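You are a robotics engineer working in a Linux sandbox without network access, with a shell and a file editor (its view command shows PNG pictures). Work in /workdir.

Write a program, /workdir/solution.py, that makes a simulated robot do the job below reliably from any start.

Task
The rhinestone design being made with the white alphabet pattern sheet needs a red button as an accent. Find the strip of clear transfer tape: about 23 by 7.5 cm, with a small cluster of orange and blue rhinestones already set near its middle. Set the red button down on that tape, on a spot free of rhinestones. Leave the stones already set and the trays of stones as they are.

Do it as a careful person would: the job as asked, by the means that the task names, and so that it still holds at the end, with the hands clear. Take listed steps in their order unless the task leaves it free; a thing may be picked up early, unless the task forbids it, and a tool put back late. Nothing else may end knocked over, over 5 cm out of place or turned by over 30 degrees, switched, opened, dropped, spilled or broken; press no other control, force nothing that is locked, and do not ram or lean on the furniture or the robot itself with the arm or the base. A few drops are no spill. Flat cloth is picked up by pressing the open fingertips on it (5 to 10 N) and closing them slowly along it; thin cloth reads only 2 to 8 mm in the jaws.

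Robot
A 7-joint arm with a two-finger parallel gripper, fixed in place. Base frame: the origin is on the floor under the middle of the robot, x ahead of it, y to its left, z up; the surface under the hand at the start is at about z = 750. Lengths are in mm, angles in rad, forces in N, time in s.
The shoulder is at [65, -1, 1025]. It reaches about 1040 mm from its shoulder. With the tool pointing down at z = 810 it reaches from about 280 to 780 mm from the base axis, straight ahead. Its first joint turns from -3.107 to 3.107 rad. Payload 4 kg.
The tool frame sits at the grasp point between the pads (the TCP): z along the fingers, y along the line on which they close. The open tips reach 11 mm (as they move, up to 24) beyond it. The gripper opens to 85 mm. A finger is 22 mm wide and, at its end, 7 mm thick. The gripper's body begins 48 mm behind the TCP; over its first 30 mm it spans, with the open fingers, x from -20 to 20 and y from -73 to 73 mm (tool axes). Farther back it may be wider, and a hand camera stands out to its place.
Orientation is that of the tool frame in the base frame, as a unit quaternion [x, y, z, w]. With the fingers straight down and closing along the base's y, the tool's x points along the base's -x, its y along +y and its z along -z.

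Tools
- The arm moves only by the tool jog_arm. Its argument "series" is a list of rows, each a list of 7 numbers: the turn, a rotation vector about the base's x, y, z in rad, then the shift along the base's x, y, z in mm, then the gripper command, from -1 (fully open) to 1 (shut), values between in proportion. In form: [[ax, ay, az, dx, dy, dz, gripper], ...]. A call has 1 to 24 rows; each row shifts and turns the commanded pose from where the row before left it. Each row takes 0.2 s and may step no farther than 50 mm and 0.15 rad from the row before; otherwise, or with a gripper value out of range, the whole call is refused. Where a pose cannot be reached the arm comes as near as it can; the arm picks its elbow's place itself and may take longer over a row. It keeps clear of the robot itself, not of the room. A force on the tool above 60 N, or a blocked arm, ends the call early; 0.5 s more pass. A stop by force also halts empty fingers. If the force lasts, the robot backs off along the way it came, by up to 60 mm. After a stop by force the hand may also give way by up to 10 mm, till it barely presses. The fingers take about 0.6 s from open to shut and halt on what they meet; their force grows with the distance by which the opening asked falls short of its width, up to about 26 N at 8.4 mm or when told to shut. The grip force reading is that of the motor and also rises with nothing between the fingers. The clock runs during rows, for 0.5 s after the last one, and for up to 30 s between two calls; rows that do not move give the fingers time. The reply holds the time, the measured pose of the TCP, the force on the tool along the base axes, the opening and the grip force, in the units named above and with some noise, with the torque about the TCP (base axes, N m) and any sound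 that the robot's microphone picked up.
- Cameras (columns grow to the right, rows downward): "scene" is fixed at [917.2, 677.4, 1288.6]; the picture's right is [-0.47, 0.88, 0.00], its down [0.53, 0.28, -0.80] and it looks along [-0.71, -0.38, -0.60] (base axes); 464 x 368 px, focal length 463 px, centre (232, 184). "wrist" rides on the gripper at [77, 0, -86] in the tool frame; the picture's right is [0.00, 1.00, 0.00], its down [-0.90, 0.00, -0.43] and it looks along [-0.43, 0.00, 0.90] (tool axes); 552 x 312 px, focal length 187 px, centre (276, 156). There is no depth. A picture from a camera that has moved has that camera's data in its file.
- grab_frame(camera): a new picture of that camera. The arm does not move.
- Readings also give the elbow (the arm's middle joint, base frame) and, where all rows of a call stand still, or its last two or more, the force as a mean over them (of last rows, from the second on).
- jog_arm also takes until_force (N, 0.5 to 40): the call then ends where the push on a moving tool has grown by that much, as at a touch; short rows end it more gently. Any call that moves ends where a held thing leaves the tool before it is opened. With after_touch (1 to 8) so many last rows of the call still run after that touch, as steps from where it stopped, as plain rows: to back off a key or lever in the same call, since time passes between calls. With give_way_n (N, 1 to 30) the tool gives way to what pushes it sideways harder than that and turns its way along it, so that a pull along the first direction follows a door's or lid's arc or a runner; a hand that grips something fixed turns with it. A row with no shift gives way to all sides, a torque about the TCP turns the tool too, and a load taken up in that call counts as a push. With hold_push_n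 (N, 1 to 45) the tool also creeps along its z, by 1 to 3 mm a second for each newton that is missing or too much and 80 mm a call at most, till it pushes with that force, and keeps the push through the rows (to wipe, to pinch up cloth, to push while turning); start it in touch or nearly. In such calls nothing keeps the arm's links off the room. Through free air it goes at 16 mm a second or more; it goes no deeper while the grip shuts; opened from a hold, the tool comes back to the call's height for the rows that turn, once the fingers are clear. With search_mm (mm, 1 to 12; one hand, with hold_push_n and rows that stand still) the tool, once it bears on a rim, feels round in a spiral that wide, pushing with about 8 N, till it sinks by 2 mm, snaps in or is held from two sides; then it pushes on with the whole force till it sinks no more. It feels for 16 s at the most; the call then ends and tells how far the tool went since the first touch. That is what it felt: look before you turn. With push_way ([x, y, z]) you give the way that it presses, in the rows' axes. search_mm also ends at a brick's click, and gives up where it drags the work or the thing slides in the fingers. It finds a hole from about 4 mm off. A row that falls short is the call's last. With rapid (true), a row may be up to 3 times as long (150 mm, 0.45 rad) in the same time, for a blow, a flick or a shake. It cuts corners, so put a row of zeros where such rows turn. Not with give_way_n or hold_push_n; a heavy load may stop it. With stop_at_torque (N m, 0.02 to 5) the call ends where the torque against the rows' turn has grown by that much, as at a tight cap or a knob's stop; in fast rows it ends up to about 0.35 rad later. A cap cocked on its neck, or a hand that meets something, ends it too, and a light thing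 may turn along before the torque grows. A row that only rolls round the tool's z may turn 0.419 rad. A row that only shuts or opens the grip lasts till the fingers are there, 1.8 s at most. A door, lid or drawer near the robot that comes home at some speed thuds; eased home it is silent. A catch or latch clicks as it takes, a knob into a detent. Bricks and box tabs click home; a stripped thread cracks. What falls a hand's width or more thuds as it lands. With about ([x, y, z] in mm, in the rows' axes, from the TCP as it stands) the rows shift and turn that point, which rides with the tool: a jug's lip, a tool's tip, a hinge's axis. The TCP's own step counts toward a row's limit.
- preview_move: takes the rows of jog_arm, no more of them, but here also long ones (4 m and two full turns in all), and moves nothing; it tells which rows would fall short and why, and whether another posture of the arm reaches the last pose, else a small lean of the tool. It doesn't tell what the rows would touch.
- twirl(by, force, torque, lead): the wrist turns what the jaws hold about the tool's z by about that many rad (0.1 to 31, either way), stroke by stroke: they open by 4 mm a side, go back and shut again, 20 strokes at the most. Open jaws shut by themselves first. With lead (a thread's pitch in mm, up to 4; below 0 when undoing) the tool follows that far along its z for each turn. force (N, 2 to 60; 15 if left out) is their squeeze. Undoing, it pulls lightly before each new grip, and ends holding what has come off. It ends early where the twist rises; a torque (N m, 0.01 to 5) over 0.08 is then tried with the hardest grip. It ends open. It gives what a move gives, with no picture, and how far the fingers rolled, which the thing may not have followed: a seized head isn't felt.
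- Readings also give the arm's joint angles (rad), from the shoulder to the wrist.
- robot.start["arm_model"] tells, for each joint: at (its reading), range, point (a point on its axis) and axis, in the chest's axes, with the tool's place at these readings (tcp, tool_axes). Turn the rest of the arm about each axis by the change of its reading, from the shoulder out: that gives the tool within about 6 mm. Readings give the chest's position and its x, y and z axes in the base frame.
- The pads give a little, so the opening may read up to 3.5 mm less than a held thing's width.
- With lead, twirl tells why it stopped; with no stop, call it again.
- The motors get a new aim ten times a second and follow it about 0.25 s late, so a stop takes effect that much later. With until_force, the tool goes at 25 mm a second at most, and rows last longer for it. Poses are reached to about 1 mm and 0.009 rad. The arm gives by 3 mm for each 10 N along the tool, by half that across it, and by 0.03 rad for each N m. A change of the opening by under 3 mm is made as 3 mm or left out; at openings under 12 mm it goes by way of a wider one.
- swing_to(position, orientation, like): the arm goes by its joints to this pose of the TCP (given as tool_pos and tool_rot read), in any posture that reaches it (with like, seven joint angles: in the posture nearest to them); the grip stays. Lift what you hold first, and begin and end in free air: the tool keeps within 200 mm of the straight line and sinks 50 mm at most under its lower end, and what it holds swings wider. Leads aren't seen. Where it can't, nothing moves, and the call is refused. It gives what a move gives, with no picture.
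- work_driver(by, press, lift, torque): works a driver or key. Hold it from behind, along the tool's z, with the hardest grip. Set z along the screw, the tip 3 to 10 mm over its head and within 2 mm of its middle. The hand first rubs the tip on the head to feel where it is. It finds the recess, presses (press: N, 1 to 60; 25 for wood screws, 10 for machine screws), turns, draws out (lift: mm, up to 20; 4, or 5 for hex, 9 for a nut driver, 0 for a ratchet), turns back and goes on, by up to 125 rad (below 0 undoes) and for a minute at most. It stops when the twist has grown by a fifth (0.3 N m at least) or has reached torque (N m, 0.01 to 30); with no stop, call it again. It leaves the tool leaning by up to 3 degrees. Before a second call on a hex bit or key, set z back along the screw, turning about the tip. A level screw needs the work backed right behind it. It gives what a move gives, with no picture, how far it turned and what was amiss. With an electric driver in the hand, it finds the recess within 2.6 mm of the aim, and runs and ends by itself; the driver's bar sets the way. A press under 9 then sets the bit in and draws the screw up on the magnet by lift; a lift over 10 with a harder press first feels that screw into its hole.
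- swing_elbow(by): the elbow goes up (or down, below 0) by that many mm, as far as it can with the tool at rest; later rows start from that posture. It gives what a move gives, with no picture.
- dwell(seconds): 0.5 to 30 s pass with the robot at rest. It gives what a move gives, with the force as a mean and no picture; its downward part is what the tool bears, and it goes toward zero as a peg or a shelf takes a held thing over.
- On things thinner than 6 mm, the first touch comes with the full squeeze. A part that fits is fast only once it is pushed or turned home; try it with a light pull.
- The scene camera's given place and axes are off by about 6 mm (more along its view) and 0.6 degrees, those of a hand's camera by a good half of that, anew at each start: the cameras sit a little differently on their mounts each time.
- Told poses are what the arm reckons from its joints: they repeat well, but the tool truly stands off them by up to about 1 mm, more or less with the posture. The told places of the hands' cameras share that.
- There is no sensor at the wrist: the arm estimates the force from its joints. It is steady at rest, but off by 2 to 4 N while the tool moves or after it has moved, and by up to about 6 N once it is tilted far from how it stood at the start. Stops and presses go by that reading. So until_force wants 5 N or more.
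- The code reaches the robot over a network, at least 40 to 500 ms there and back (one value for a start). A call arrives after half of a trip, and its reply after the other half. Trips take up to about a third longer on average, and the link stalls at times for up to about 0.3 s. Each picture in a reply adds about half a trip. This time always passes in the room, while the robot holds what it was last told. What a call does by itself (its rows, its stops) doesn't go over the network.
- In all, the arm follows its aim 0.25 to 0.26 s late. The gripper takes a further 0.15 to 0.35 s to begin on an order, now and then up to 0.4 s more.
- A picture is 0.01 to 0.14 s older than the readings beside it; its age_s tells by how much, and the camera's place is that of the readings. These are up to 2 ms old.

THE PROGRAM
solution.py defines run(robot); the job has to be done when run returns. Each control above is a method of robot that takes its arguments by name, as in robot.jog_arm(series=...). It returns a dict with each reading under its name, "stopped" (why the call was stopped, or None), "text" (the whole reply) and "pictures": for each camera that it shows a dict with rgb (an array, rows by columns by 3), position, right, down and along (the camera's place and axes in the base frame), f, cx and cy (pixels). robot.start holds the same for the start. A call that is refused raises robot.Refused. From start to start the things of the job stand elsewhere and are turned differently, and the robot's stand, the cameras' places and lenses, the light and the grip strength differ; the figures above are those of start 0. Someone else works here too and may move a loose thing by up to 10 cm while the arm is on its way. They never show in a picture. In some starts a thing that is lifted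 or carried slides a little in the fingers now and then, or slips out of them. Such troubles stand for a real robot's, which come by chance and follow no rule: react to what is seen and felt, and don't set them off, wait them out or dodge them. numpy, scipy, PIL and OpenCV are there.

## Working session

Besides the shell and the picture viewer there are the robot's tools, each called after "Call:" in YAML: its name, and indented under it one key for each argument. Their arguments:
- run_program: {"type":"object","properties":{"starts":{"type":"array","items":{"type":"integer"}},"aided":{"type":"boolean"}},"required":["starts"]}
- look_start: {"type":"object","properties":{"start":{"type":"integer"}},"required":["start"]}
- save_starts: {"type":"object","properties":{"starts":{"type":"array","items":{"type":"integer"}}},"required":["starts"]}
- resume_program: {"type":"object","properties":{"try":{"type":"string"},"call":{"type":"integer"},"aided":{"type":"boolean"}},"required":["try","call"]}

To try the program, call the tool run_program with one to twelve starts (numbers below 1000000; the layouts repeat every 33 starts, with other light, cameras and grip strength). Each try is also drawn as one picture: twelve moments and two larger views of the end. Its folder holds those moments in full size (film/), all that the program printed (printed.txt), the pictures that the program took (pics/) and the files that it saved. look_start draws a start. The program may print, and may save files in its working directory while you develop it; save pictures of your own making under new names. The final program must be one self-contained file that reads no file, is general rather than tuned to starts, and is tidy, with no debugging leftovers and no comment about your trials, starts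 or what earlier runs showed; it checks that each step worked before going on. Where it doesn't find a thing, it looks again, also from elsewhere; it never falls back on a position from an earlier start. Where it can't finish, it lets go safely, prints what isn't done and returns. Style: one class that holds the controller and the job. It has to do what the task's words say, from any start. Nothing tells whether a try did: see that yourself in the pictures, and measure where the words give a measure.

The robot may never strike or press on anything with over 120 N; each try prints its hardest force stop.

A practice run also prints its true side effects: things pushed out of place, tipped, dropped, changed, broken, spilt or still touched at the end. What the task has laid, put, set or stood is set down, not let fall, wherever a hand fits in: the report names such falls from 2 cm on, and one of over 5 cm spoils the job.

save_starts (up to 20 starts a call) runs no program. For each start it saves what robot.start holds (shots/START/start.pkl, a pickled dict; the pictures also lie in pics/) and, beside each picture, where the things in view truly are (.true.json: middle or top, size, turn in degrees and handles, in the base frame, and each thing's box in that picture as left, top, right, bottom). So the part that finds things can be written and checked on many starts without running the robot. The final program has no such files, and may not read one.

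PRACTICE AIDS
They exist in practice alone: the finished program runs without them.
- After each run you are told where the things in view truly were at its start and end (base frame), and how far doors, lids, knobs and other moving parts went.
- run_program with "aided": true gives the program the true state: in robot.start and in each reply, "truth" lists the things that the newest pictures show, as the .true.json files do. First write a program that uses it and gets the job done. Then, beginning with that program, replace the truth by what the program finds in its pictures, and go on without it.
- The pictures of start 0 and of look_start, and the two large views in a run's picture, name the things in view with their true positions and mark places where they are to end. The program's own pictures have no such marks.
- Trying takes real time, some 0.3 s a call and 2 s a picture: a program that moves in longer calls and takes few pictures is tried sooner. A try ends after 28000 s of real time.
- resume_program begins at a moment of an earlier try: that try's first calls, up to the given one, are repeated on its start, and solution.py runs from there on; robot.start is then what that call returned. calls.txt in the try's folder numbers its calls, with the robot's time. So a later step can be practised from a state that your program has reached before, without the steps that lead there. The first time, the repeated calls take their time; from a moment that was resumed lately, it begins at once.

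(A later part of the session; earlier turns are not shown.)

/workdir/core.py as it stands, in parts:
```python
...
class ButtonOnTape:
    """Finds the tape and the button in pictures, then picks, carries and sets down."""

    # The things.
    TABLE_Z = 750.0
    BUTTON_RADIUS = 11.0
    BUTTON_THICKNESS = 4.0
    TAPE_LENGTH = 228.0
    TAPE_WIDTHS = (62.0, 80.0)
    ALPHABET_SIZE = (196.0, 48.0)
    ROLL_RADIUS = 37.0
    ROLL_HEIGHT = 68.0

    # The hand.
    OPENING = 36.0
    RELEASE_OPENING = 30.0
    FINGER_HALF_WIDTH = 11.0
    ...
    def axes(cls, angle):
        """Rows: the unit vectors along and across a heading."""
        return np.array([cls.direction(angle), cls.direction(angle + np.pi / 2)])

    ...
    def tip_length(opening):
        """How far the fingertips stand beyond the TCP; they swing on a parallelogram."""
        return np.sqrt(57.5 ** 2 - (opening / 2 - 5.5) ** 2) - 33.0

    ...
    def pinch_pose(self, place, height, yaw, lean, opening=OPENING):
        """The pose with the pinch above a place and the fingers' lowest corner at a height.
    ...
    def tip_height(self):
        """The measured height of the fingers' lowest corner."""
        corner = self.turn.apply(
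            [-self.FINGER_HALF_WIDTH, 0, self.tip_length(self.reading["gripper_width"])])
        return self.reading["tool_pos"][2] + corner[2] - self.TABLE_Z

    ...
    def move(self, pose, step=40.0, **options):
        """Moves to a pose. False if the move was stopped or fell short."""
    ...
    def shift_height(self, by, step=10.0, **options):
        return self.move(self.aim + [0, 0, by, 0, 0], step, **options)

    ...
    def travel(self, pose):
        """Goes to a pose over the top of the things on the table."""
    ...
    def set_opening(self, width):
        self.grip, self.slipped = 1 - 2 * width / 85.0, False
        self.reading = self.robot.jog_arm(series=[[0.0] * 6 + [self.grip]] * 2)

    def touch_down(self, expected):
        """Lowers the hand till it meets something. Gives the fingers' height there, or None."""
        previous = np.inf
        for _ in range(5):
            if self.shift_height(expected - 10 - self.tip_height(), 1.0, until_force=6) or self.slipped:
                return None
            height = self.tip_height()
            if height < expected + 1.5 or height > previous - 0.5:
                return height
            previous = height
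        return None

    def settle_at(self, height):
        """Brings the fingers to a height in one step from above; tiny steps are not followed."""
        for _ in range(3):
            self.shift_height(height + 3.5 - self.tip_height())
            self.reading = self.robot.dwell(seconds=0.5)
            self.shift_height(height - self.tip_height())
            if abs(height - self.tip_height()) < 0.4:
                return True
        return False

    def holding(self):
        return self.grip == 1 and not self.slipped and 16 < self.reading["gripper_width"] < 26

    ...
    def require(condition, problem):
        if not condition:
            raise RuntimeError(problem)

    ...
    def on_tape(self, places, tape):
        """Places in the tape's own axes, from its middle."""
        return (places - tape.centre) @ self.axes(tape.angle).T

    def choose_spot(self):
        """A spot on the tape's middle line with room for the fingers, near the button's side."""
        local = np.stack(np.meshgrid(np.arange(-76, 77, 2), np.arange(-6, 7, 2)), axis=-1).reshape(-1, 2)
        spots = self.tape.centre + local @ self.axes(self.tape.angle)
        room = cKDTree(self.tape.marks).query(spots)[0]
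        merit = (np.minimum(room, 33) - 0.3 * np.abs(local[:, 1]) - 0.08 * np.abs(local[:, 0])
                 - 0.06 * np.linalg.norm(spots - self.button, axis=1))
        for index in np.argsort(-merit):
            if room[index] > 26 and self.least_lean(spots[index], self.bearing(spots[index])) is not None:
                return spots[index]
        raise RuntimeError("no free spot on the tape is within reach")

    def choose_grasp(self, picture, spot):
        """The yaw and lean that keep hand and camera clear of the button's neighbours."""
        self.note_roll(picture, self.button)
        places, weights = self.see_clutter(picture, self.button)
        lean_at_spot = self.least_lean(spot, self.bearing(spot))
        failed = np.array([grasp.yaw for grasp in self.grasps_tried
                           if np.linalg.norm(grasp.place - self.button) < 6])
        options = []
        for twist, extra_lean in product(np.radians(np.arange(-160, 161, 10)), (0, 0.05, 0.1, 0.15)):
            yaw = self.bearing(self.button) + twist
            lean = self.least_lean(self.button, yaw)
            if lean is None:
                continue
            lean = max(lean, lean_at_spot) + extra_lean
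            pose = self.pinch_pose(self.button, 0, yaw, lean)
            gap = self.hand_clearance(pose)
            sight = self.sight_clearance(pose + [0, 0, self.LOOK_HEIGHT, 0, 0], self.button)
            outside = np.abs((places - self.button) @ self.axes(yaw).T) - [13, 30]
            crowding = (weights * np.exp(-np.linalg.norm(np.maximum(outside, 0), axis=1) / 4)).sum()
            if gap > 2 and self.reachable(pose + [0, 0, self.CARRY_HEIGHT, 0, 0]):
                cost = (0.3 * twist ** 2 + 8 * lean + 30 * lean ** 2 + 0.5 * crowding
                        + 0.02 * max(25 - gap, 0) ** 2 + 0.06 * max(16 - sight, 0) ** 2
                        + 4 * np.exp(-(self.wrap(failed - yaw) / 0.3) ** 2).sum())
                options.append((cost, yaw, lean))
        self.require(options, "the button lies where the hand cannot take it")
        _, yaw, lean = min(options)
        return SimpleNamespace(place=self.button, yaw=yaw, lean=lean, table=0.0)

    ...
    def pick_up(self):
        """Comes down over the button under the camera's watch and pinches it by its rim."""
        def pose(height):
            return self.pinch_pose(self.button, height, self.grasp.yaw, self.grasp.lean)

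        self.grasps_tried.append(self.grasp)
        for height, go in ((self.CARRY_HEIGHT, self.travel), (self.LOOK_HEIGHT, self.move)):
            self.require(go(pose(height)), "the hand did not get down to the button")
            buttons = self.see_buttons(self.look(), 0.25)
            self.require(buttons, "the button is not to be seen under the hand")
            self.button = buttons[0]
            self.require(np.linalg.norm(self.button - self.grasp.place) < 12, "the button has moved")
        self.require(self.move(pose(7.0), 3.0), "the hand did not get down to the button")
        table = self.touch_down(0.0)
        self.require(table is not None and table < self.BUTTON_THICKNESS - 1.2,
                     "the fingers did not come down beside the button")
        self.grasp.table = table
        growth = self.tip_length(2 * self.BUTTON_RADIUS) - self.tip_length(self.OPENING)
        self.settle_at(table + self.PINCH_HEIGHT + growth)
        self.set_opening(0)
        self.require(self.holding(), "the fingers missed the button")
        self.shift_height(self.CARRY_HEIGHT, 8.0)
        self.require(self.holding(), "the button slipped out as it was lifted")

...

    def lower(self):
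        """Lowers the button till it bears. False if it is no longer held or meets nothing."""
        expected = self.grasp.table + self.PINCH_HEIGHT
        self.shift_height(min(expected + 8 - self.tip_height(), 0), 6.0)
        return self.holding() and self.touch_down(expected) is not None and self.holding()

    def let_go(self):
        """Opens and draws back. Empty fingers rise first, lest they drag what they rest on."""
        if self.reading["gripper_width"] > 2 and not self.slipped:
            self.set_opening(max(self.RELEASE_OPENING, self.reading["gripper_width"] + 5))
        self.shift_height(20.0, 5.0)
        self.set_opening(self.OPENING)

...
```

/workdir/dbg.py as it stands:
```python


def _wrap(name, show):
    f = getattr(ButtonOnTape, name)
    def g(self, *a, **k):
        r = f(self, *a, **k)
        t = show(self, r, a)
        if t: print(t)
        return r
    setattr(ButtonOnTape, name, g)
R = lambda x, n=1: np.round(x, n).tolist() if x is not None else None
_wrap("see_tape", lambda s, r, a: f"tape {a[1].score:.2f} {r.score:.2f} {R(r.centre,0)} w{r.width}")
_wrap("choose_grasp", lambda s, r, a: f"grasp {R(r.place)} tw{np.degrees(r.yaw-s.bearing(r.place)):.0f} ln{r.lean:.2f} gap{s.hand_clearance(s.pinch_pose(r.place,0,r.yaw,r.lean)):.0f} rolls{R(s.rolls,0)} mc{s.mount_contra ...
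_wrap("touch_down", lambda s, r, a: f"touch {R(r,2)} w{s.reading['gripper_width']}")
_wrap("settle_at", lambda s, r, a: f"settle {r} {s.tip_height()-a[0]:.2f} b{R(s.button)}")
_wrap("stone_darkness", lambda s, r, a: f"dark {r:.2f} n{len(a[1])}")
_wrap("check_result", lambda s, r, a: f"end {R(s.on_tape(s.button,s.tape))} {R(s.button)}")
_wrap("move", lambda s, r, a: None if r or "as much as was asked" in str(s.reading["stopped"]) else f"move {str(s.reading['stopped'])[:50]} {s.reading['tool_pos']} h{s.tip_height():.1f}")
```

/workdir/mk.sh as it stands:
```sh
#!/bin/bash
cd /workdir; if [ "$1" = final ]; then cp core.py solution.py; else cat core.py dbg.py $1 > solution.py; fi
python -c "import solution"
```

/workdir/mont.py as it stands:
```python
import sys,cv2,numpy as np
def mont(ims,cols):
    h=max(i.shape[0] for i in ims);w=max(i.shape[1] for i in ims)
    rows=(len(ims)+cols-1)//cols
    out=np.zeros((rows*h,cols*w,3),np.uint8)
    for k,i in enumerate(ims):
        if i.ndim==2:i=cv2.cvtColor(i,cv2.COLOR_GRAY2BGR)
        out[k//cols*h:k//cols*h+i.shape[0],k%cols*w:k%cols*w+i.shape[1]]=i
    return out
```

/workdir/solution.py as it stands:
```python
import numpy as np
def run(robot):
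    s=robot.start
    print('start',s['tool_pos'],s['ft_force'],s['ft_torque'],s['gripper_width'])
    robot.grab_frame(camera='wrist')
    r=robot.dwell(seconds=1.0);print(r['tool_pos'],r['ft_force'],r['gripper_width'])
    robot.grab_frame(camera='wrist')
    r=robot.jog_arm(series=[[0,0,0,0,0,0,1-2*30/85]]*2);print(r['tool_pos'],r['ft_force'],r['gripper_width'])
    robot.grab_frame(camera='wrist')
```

Call:
resume_program:
  try: "008_start49"
  call: 24

```text
start 49: the program ran to its end; ended at 41 s after 5 calls; force stops 0; side effects: none; picture: runs/009_start49/film.png
truly, at the start (base frame, mm): button middle [465.0, 534.0, 752.0], turned 160.0 degrees; transfer tape middle [241.0, 438.0, 750.0], its own corners [[355.0, 468.0, 750.0], [129.0, 475.0, 750.0], [127.0, 407.0, 750.0], [353.0, 400.0, 750.0]], 100% lying open; tray of green stones middle [98.0, 455.0, 755.0], turned 67.0 degrees; tray of purple stones middle [88.0, 536.0, 755.0], turned 131.0 degrees; tray of orange stones middle [176.0, 592.0, 755.0], turned -46.0 degrees; pattern sheet middle [250.0, 450.0, 750.0], its own corners [[403.0, 548.0, 750.0], [107.0, 562.0, 750.0], [97.0, 352.0, 750.0], [394.0, 338.0, 750.0]], 100% lying open; tray of blue stones middle [253.0, 541.0, 756.0], turned 89.0 degrees; yellow sorting tray middle [5.0, 681.0, 755.0], turned -160.0 degrees; squeegee middle [-125.0, 665.0, 756.0], turned -102.0 degrees; wax picker middle [343.0, 349.0, 753.0], turned 131.0 degrees
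truly, at the end (base frame, mm): button middle [289.0, 436.0, 752.0], turned 159.0 degrees; transfer tape middle [224.0, 448.0, 750.0], its own corners [[338.0, 481.0, 750.0], [112.0, 484.0, 750.0], [111.0, 416.0, 750.0], [336.0, 413.0, 750.0]], 100% lying open; pattern sheet middle [233.0, 460.0, 750.0], its own corners [[385.0, 561.0, 750.0], [88.0, 569.0, 750.0], [82.0, 359.0, 750.0], [379.0, 351.0, 750.0]], 100% lying open; wax picker middle [328.0, 361.0, 753.0], turned 132.0 degrees; tray of blue stones middle [234.0, 552.0, 756.0], turned 89.0 degrees; tray of orange stones middle [176.0, 592.0, 755.0], turned -46.0 degrees; tray of green stones middle [81.0, 463.0, 755.0], turned 68.0 degrees; tray of purple stones middle [69.0, 543.0, 755.0], turned 131.0 degrees; button middle [460.0, 600.0, 752.0], turned 180.0 degrees; tweezer leg middle [503.0, 647.0, 754.0], turned to -0.0 degrees (shut 0.0, open 4.0); tweezers middle [508.0, 655.0, 754.0], turned 180.0 degrees; roll of transfer tape middle [585.0, 335.0, 784.0], turned 180.0 degrees; yellow sorting tray middle [5.0, 681.0, 755.0], turned -160.0 degrees
truly, parts that move: tweezer leg turns from 0 (shut) to 4 (open) degrees: -0 at the start, -0 to -0 on the way, -0 at the end
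start [290.2, 436.4, 775.3] [0.7, -1.4, -0.6] [0.1, 0.3, 0.11] 21.6
[289.2, 436.3, 775.6] [0.6, -1.2, -1.4] 21.6
[289.2, 436.4, 775.6] [0.7, -1.0, -1.8] 30.4
```

```bash
cd /workdir && ls runs/009_start49/pics; python -c "
import cv2,glob
from mont import mont
ims=[]
for f in ['runs/008_start49/pics/027_wrist.png']+sorted(glob.glob(f'runs/009_start49/pics/*wrist.png'))[-3:]:
    i=cv2.imread(f);i=cv2.resize(i,None,fx=1.4,fy=1.4);cv2.putText(i,f[5:],(5,20),0,.6,(0,255,0),2);ims.append(i)
cv2.imwrite('v/a.png',mont(ims,2))
"
```

```text
032_wrist.json
032_wrist.png
034_wrist.json
034_wrist.png
037_wrist.json
037_wrist.png
```

View /workdir/v/a.png

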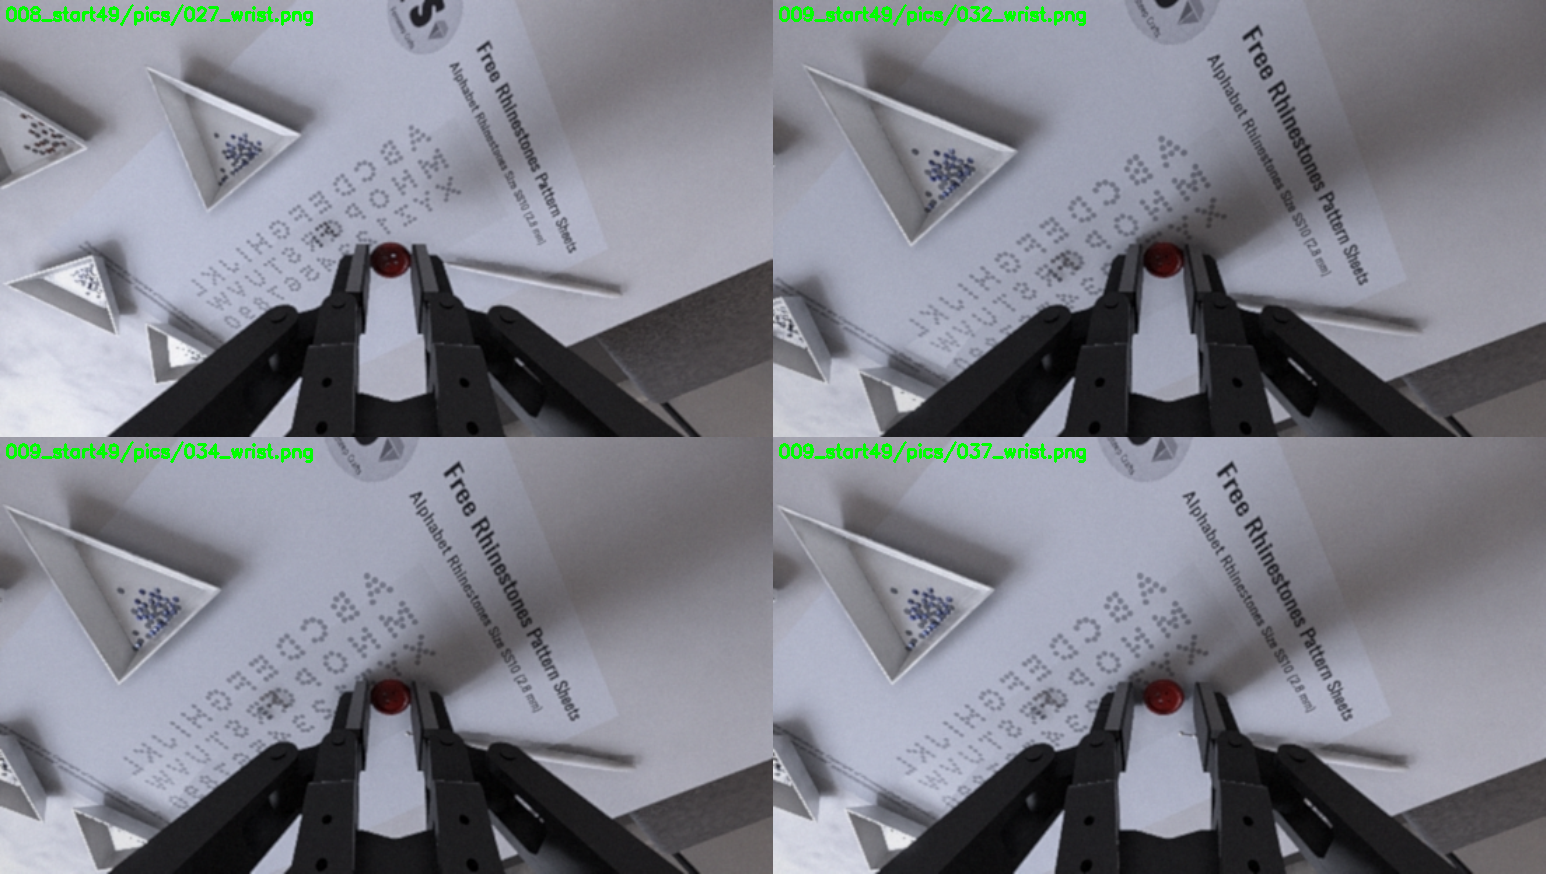

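```bash
cd /workdir && cat > exp1.py <<'E'


def run(robot):
    J = ButtonOnTape(robot)
    def truth():
        t = robot.grab_frame(camera="scene")["truth"]
        t = t["things"] if isinstance(t, dict) else t
        x = next(x for x in t if x["name"] == "transfer tape")
        o = np.array(x["own_corners"], float)[:, :2]; u = o[0]-o[1]+o[3]-o[2]
        return o.mean(0), np.arctan2(u[1], u[0])
    J.set_opening(36)
    c, a = truth()
    pts = [("table", 200, 0), ("sheet", 10, -62), ("tape", 55, 0), ("table", 0, -120), ("tape", -30, -3), ("sheet", -40, -62), ("tape", -50, 0), ("tape", 80, 5),
           ("sheet", 135, 40), ("tape", -20, -8), ("sheet", 90, 70), ("tape", 48, 0), ("sheet", -70, -62), ("tape", 60, 3), ("sheet", 135, 0), ("tape", -60, 3),("tape", 52, -3),("table", 190, 40)]
    for k, (n, u, v) in enumerate(pts):
        p = c + np.array([u, v]) @ J.axes(a)
        yaw = a + np.pi / 2 + (0 if n != "tape" else 0.3 * (k % 5 - 2))
        if k == 0: J.travel(J.pinch_pose(p, 30, yaw, 0))
        J.move(J.pinch_pose(p, 30, yaw, 0)); J.move(J.pinch_pose(p, 7, yaw, 0), 6.0)
        h = J.touch_down(0.0)
        J.reading = robot.dwell(seconds=1.0)
        h2 = J.tip_height()
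        J.shift_height(28)
        c2, a = truth()
        print(n, u, v, round(h, 2), round(h2, 2), "moved", (c2 - c).round(1)); c = c2
E
cat core.py exp1.py > solution.py
```

```text
(no output)
```

Call:
run_program:
  starts: [49]
  aided: true

```text
start 49: the program ran to its end; ended at 178 s after 112 calls; force stops 0; side effects: none; picture: runs/010_start49/film.png
truly, at the start (base frame, mm): button middle [465.0, 534.0, 752.0], turned 160.0 degrees; transfer tape middle [241.0, 438.0, 750.0], its own corners [[355.0, 468.0, 750.0], [129.0, 475.0, 750.0], [127.0, 407.0, 750.0], [353.0, 400.0, 750.0]], 100% lying open; tray of green stones middle [98.0, 455.0, 755.0], turned 67.0 degrees; tray of purple stones middle [88.0, 536.0, 755.0], turned 131.0 degrees; tray of orange stones middle [176.0, 592.0, 755.0], turned -46.0 degrees; pattern sheet middle [250.0, 450.0, 750.0], its own corners [[403.0, 548.0, 750.0], [107.0, 562.0, 750.0], [97.0, 352.0, 750.0], [394.0, 338.0, 750.0]], 100% lying open; tray of blue stones middle [253.0, 541.0, 756.0], turned 89.0 degrees; yellow sorting tray middle [5.0, 681.0, 755.0], turned -160.0 degrees; squeegee middle [-125.0, 665.0, 756.0], turned -102.0 degrees; wax picker middle [343.0, 349.0, 753.0], turned 131.0 degrees
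truly, at the end (base frame, mm): button middle [465.0, 534.0, 752.0], turned 160.0 degrees; transfer tape middle [241.0, 438.0, 750.0], its own corners [[355.0, 468.0, 750.0], [129.0, 476.0, 750.0], [127.0, 408.0, 750.0], [353.0, 400.0, 750.0]], 100% lying open; button middle [460.0, 600.0, 752.0], turned 180.0 degrees; wax picker middle [343.0, 349.0, 753.0], turned 130.0 degrees; pink sorting tray middle [596.0, 447.0, 755.0], turned -85.0 degrees; pattern sheet middle [251.0, 451.0, 750.0], its own corners [[404.0, 549.0, 750.0], [107.0, 563.0, 750.0], [98.0, 353.0, 750.0], [394.0, 339.0, 750.0]], 100% lying open; tray of blue stones middle [254.0, 542.0, 756.0], turned 88.0 degrees; tweezer leg middle [503.0, 647.0, 754.0], turned to -0.0 degrees (shut 0.0, open 4.0); tweezers middle [508.0, 655.0, 754.0], turned 180.0 degrees; stone brush middle [570.0, 622.0, 755.0], turned -88.0 degrees; roll of transfer tape middle [585.0, 335.0, 784.0], turned 180.0 degrees; pot lid middle [663.0, 385.0, 772.0], turned 180.0 degrees; blue stone pot middle [663.0, 385.0, 761.0], turned 180.0 degrees; pot lid middle [663.0, 318.0, 772.0], turned 180.0 degrees; red stone pot middle [663.0, 318.0, 761.0], turned 180.0 degrees; tray of orange stones middle [176.0, 592.0, 755.0], turned -46.0 degrees
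truly, parts that move: tweezer leg turns from 0 (shut) to 4 (open) degrees: -0 at the start, -0 to -0 on the way, -0 at the end
table 200 0 0.23 0.23 moved [0. 0.]
sheet 10 -62 1.03 1.03 moved [0. 0.]
tape 55 0 1.03 1.13 moved [0. 0.]
table 0 -120 -0.17 -0.17 moved [0. 0.]
tape -30 -3 1.03 1.13 moved [0. 0.]
sheet -40 -62 1.03 1.03 moved [0.2 0. ]
tape -50 0 1.13 1.13 moved [0.5 0.2]
tape 80 5 1.03 1.13 moved [0. 0.]
sheet 135 40 1.03 1.13 moved [0.2 0.8]
tape -20 -8 0.93 1.03 moved [0. 0.]
sheet 90 70 1.03 1.13 moved [-0.8 -0.8]
tape 48 0 1.23 1.33 moved [0.2 0. ]
sheet -70 -62 0.93 1.03 moved [0. 0.]
tape 60 3 1.13 1.13 moved [0.2 0. ]
sheet 135 0 1.03 1.03 moved [-0.8  0.5]
tape -60 3 1.03 1.03 moved [0. 0.]
tape 52 -3 1.23 1.03 moved [ 0.  -0.2]
table 190 40 0.13 0.13 moved [0. 0.]
```

```bash
cd /workdir && python - <<'E'
s=open('core.py').read()
def rep(a,b,n=1):
    global s
    assert s.count(a)==n,(a,s.count(a))
    s=s.replace(a,b)
def cut(a,b,new):
    global s
    i=s.index(a);j=s.index(b,i) if b else len(s)
    s=s[:i]+new+s[j:]
rep("""    TAPE_LENGTH = 228.0
""","""    TAPE_HEIGHT = 1.6           # at most, with the sheet under it
    TAPE_LENGTH = 228.0
""")
cut("    def touch_down(","    def settle_at(",'''    def touch_down(self, lowest):
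        """Feels its way down to a height. Gives the height of a touch on the way, or None.

        A stop well above the table counts only if a second try gets no farther.
        """
        previous = np.inf
        for _ in range(5):
            if self.shift_height(lowest - self.tip_height(), 1.0, until_force=6) or self.slipped:
                return None
            height = self.tip_height()
            if height < self.TAPE_HEIGHT or height > previous - 0.5:
                break
            previous = height
        return height

''')
rep("""            if abs(height - self.tip_height()) < 0.4:
                return True
        return False
""","""            if abs(height - self.tip_height()) < 0.4 or self.slipped:
                return
""")
cut("        table = self.touch_down(0.0)","        self.require(self.holding(), \"the fingers missed",'''        ground = self.touch_down(-10.0)
        self.require(ground is not None and ground < self.BUTTON_THICKNESS - 1.2,
                     "the fingers did not come down beside the button")
        growth = self.tip_length(2 * self.BUTTON_RADIUS) - self.tip_length(self.OPENING)
        self.settle_at(ground + self.PINCH_HEIGHT + growth)
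        self.set_opening(0)
        self.grasp.height = self.tip_height()
''')
rep("return SimpleNamespace(place=self.button, yaw=yaw, lean=lean, table=0.0)","return SimpleNamespace(place=self.button, yaw=yaw, lean=lean, height=0.0)")
cut("    def lower(self):","    def let_go(",'''    def lower(self):
        """Lowers the button onto the surface without pressing it, which could shove the sheet."""
        height = self.grasp.height + self.TAPE_HEIGHT
        self.shift_height(min(height + 12 - self.tip_height(), 0), 6.0)
        if self.holding() and self.touch_down(height + 3.5) is None and self.holding():
            self.settle_at(height)
        return self.holding()

''')
rep("""        merit = (np.minimum(room, 33) - 0.3 * np.abs(local[:, 1]) - 0.08 * np.abs(local[:, 0])
                 - 0.06 * np.linalg.norm(spots - self.button, axis=1))
""","""        stones, button = self.on_tape([self.tape.stones.mean(axis=0), self.button], self.tape)[:, 0]
        past_stones = (local[:, 0] - stones) * (button - stones) < 0
        merit = np.minimum(room, 33) - np.abs(local) @ [0.08, 0.3] - 4 * past_stones
""")
rep('''"""A spot on the tape's middle line with room for the fingers, near the button's side."""''','''"""A spot on the tape's middle line with room for the fingers, best on the button's side."""''')
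rep("""        return (places - tape.centre) @ self.axes(tape.angle).T""","""        return (np.asarray(places) - tape.centre) @ self.axes(tape.angle).T""")
open('core.py','w').write(s)
d=open('dbg.py').read()
d=d.replace('''f"settle {r} {s.tip_height()-a[0]:.2f} b{R(s.button)}"''','''f"settle {a[0]:.2f} {s.tip_height()-a[0]:.2f} w{s.reading['gripper_width']} fz{s.reading['ft_force'][2]}"''')
d=d.replace('''lambda s, r, a: f"touch {R(r,2)} w{s.reading['gripper_width']}"''','''lambda s, r, a: r is not None and f"touch {R(r,2)}"''')
open('dbg.py','w').write(d)
E
cat > lean.py <<'E'

_least = ButtonOnTape.least_lean
def _lean(self, place, yaw):
    r = _least(self, place, yaw)
    forced = 0.28 if self.robot.start["tool_pos"][0] > 0 else 0.4
    return None if r is None else max(r, LEAN[0])
ButtonOnTape.least_lean = _lean
LEAN = [0.3]
E
./mk.sh
```

```text
(no output)
```

Call:
run_program:
  starts: [48,49,32]

```text
start 48: the program ran to its end; ended at 61 s after 54 calls; force stops 0; side effects: none; picture: runs/011_start48/film.png
truly, at the start (base frame, mm): button middle [358.0, 344.0, 752.0], turned 16.0 degrees; transfer tape middle [141.0, 488.0, 750.0], its own corners [[255.0, 518.0, 750.0], [29.0, 525.0, 750.0], [27.0, 457.0, 750.0], [253.0, 450.0, 750.0]], 100% lying open; tray of green stones middle [-2.0, 506.0, 755.0], turned 67.0 degrees; tray of purple stones middle [-12.0, 586.0, 755.0], turned 131.0 degrees; pattern sheet middle [150.0, 500.0, 750.0], its own corners [[303.0, 598.0, 750.0], [7.0, 612.0, 750.0], [-3.0, 402.0, 750.0], [294.0, 388.0, 750.0]], 100% lying open; tray of blue stones middle [153.0, 592.0, 756.0], turned 89.0 degrees; tray of orange stones middle [76.0, 642.0, 755.0], turned -46.0 degrees; wax picker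 middle [243.0, 399.0, 753.0], turned 131.0 degrees; yellow sorting tray middle [-95.0, 731.0, 755.0], turned -160.0 degrees
truly, at the end (base frame, mm): button middle [441.0, 344.0, 752.0], turned 18.0 degrees; transfer tape middle [141.0, 488.0, 750.0], its own corners [[255.0, 518.0, 750.0], [29.0, 525.0, 750.0], [27.0, 457.0, 750.0], [253.0, 450.0, 750.0]], 100% lying open; roll of transfer tape middle [485.0, 385.0, 784.0], turned 180.0 degrees; pot lid middle [563.0, 368.0, 772.0], turned 180.0 degrees; red stone pot middle [563.0, 368.0, 761.0], turned 180.0 degrees; pot lid middle [563.0, 435.0, 772.0], turned 180.0 degrees; blue stone pot middle [563.0, 435.0, 761.0], turned 180.0 degrees; pink sorting tray middle [496.0, 497.0, 755.0], turned -85.0 degrees; pot lid middle [627.0, 370.0, 772.0], turned 180.0 degrees; crystal stone pot middle [627.0, 370.0, 761.0], turned 180.0 degrees; wax picker middle [243.0, 399.0, 753.0], turned 131.0 degrees; button middle [360.0, 582.0, 752.0], turned 180.0 degrees; pattern sheet middle [150.0, 500.0, 750.0], its own corners [[303.0, 598.0, 750.0], [7.0, 612.0, 750.0], [-3.0, 402.0, 750.0], [294.0, 388.0, 750.0]], 100% lying open; tray of blue stones middle [153.0, 592.0, 756.0], turned 89.0 degrees
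truly, parts that move: tweezer leg turns from 0 (shut) to 4 (open) degrees: -0 at the start, -0 to -0 on the way, -0 at the end
tape 0.73 0.58 [139.0, 488.0] w69.0
dark 0.37 n107
grasp [357.6, 345.7] tw40 ln0.00 gapinf rolls[] mc0.51
Trying again: the button has moved.
grasp [440.9, 346.0] tw0 ln0.15 gap2 rolls[[483.0, 386.0]] mc0.51
Trying again: the button is not to be seen under the hand.
grasp [440.9, 346.2] tw0 ln0.15 gap2 rolls[[483.0, 386.0]] mc0.51
Trying again: the button is not to be seen under the hand.
grasp [440.8, 346.2] tw0 ln0.15 gap2 rolls[[483.0, 386.0]] mc0.51
Trying again: the button is not to be seen under the hand.
grasp [440.8, 346.2] tw10 ln0.10 gap3 rolls[[485.0, 384.0]] mc0.51
Trying again: the button is not to be seen under the hand.
grasp [441.0, 346.0] tw0 ln0.15 gap2 rolls[[483.0, 386.0]] mc0.51
Trying again: the button is not to be seen under the hand.
grasp [441.1, 346.3] tw-10 ln0.10 gap3 rolls[[483.0, 386.0]] mc0.51
Trying again: the button is not to be seen under the hand.
grasp [440.9, 346.3] tw10 ln0.10 gap4 rolls[[483.0, 386.0]] mc0.51
Not done: the button is not to be seen under the hand.

start 49: the program ran to its end; ended at 60 s after 43 calls; force stops 0; side effects: none; picture: runs/011_start49/film.png
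truly, at the start (base frame, mm): button middle [465.0, 534.0, 752.0], turned 160.0 degrees; transfer tape middle [241.0, 438.0, 750.0], its own corners [[355.0, 468.0, 750.0], [129.0, 475.0, 750.0], [127.0, 407.0, 750.0], [353.0, 400.0, 750.0]], 100% lying open; tray of green stones middle [98.0, 455.0, 755.0], turned 67.0 degrees; tray of purple stones middle [88.0, 536.0, 755.0], turned 131.0 degrees; tray of orange stones middle [176.0, 592.0, 755.0], turned -46.0 degrees; pattern sheet middle [250.0, 450.0, 750.0], its own corners [[403.0, 548.0, 750.0], [107.0, 562.0, 750.0], [97.0, 352.0, 750.0], [394.0, 338.0, 750.0]], 100% lying open; tray of blue stones middle [253.0, 541.0, 756.0], turned 89.0 degrees; yellow sorting tray middle [5.0, 681.0, 755.0], turned -160.0 degrees; squeegee middle [-125.0, 665.0, 756.0], turned -102.0 degrees; wax picker middle [343.0, 349.0, 753.0], turned 131.0 degrees
truly, at the end (base frame, mm): button middle [289.0, 436.0, 752.0], turned 156.0 degrees; transfer tape middle [241.0, 438.0, 750.0], its own corners [[355.0, 468.0, 750.0], [129.0, 475.0, 750.0], [127.0, 407.0, 750.0], [353.0, 400.0, 750.0]], 100% lying open; pattern sheet middle [250.0, 450.0, 750.0], its own corners [[403.0, 548.0, 750.0], [107.0, 562.0, 750.0], [97.0, 352.0, 750.0], [394.0, 338.0, 750.0]], 100% lying open; tray of blue stones middle [253.0, 541.0, 756.0], turned 89.0 degrees; wax picker middle [343.0, 349.0, 753.0], turned 131.0 degrees; tray of green stones middle [98.0, 455.0, 755.0], turned 67.0 degrees; tray of purple stones middle [88.0, 536.0, 755.0], turned 131.0 degrees; tray of orange stones middle [176.0, 592.0, 755.0], turned -46.0 degrees; button middle [460.0, 600.0, 752.0], turned 180.0 degrees; yellow sorting tray middle [5.0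, 681.0, 755.0], turned -160.0 degrees; roll of transfer tape middle [585.0, 335.0, 784.0], turned 180.0 degrees; tweezer leg middle [503.0, 647.0, 754.0], turned to -0.0 degrees (shut 0.0, open 4.0); tweezers middle [508.0, 655.0, 754.0], turned 180.0 degrees
truly, parts that move: tweezer leg turns from 0 (shut) to 4 (open) degrees: -0 at the start, -0 to -0 on the way, -0 at the end
tape 0.76 0.57 [241.0, 437.0] w67.5
dark 0.33 n101
grasp [464.8, 533.3] tw0 ln0.00 gap131 rolls[[581.0, 335.0]] mc0.51
Trying again: the button is not to be seen under the hand.
grasp [471.8, 456.2] tw0 ln0.00 gap69 rolls[[582.0, 334.0]] mc0.51
touch 0.23
settle 1.84 -0.11 w35.6 fz-0.5
dark 0.33 n101
settle 2.24 0.40 w21.6 fz-2.9
dark 0.30 n101
end [-48.4, 0.5] [289.7, 435.4]
Done: the red button lies on the tape, clear of the rhinestones.

start 32: the program ran to its end; ended at 56 s after 35 calls; force stops 0; side effects: none; picture: runs/011_start32/film.png
truly, at the start (base frame, mm): button middle [627.0, 369.0, 752.0], turned -15.0 degrees; transfer tape middle [409.0, 281.0, 750.0], its own corners [[511.0, 222.0, 750.0], [357.0, 386.0, 750.0], [307.0, 340.0, 750.0], [462.0, 175.0, 750.0]], 100% lying open; tray of green stones middle [320.0, 394.0, 755.0], turned 22.0 degrees; pattern sheet middle [424.0, 283.0, 750.0], its own corners [[602.0, 244.0, 750.0], [402.0, 463.0, 750.0], [247.0, 322.0, 750.0], [447.0, 102.0, 750.0]], 100% lying open; tray of purple stones middle [370.0, 458.0, 755.0], turned 86.0 degrees; tray of blue stones middle [491.0, 345.0, 756.0], turned 44.0 degrees; wax picker middle [418.0, 146.0, 753.0], turned 86.0 degrees; tray of orange stones middle [472.0, 436.0, 755.0], turned -91.0 degrees; yellow sorting tray middle [415.0, 620.0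, 755.0], turned 155.0 degrees; button middle [670.0, 231.0, 752.0], turned 135.0 degrees; squeegee middle [311.0, 700.0, 756.0], turned -147.0 degrees
truly, at the end (base frame, mm): button middle [445.0, 245.0, 752.0], turned -16.0 degrees; transfer tape middle [409.0, 281.0, 750.0], its own corners [[511.0, 222.0, 750.0], [357.0, 386.0, 750.0], [307.0, 340.0, 750.0], [462.0, 175.0, 750.0]], 100% lying open; pattern sheet middle [424.0, 283.0, 750.0], its own corners [[602.0, 244.0, 750.0], [402.0, 463.0, 750.0], [247.0, 322.0, 750.0], [447.0, 102.0, 750.0]], 100% lying open; wax picker middle [418.0, 146.0, 753.0], turned 86.0 degrees; tray of blue stones middle [491.0, 345.0, 756.0], turned 44.0 degrees; tray of green stones middle [320.0, 394.0, 755.0], turned 22.0 degrees; tray of purple stones middle [370.0, 458.0, 755.0], turned 86.0 degrees; tray of orange stones middle [472.0, 436.0, 755.0], turned -91.0 degrees; button middle [670.0, 231.0, 752.0], turned 135.0 degrees; roll of transfer tape middle [580.0, -35.0, 784.0], turned 135.0 degrees; yellow sorting tray middle [415.0, 620.0, 755.0], turned 155.0 degrees
truly, parts that move: tweezer leg turns from 0 (shut) to 4 (open) degrees: -0 at the start, -0 to -0 on the way, -0 at the end
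tape 0.77 0.62 [413.0, 280.0] w70.5
dark 0.40 n117
grasp [628.0, 370.3] tw0 ln0.00 gapinf rolls[] mc0.59
touch -0.19
settle 1.42 -0.11 w36.3 fz-1.5
dark 0.39 n117
settle 2.74 0.20 w21.6 fz1.0
dark 0.40 n117
end [-49.4, -1.8] [447.4, 244.7]
Done: the red button lies on the tape, clear of the rhinestones.
```

```bash
cd /workdir && ls runs/011_start48/pics | grep png | tr '\n' ' '; python -c "
import cv2,glob
from mont import mont
ims=[]
fs=sorted(glob.glob(f'runs/011_start48/pics/*wrist.png'))
for f in [fs[2],fs[3],fs[4],fs[5],fs[-3],fs[-1]]:
    i=cv2.imread(f);cv2.putText(i,f[-13:],(5,20),0,.6,(0,255,0),2);ims.append(i)
fs=sorted(glob.glob(f'runs/011_start48/film/*.png'))
for f in [fs[5],fs[7],fs[10]]: ims.append(cv2.resize(cv2.imread(f),(499,312)))
cv2.imwrite('v/a.png',mont(ims,3))
"
```

```text
000_scene.png 000_wrist.png 002_scene.png 006_wrist.png 009_wrist.png 013_wrist.png 017_wrist.png 020_wrist.png 024_wrist.png 027_wrist.png 031_wrist.png 034_wrist.png 038_wrist.png 041_wrist.png 045_wrist.png 048_wrist.png 052_wrist.png 055_wrist.png 059_wrist.png 062_wrist.png 
```

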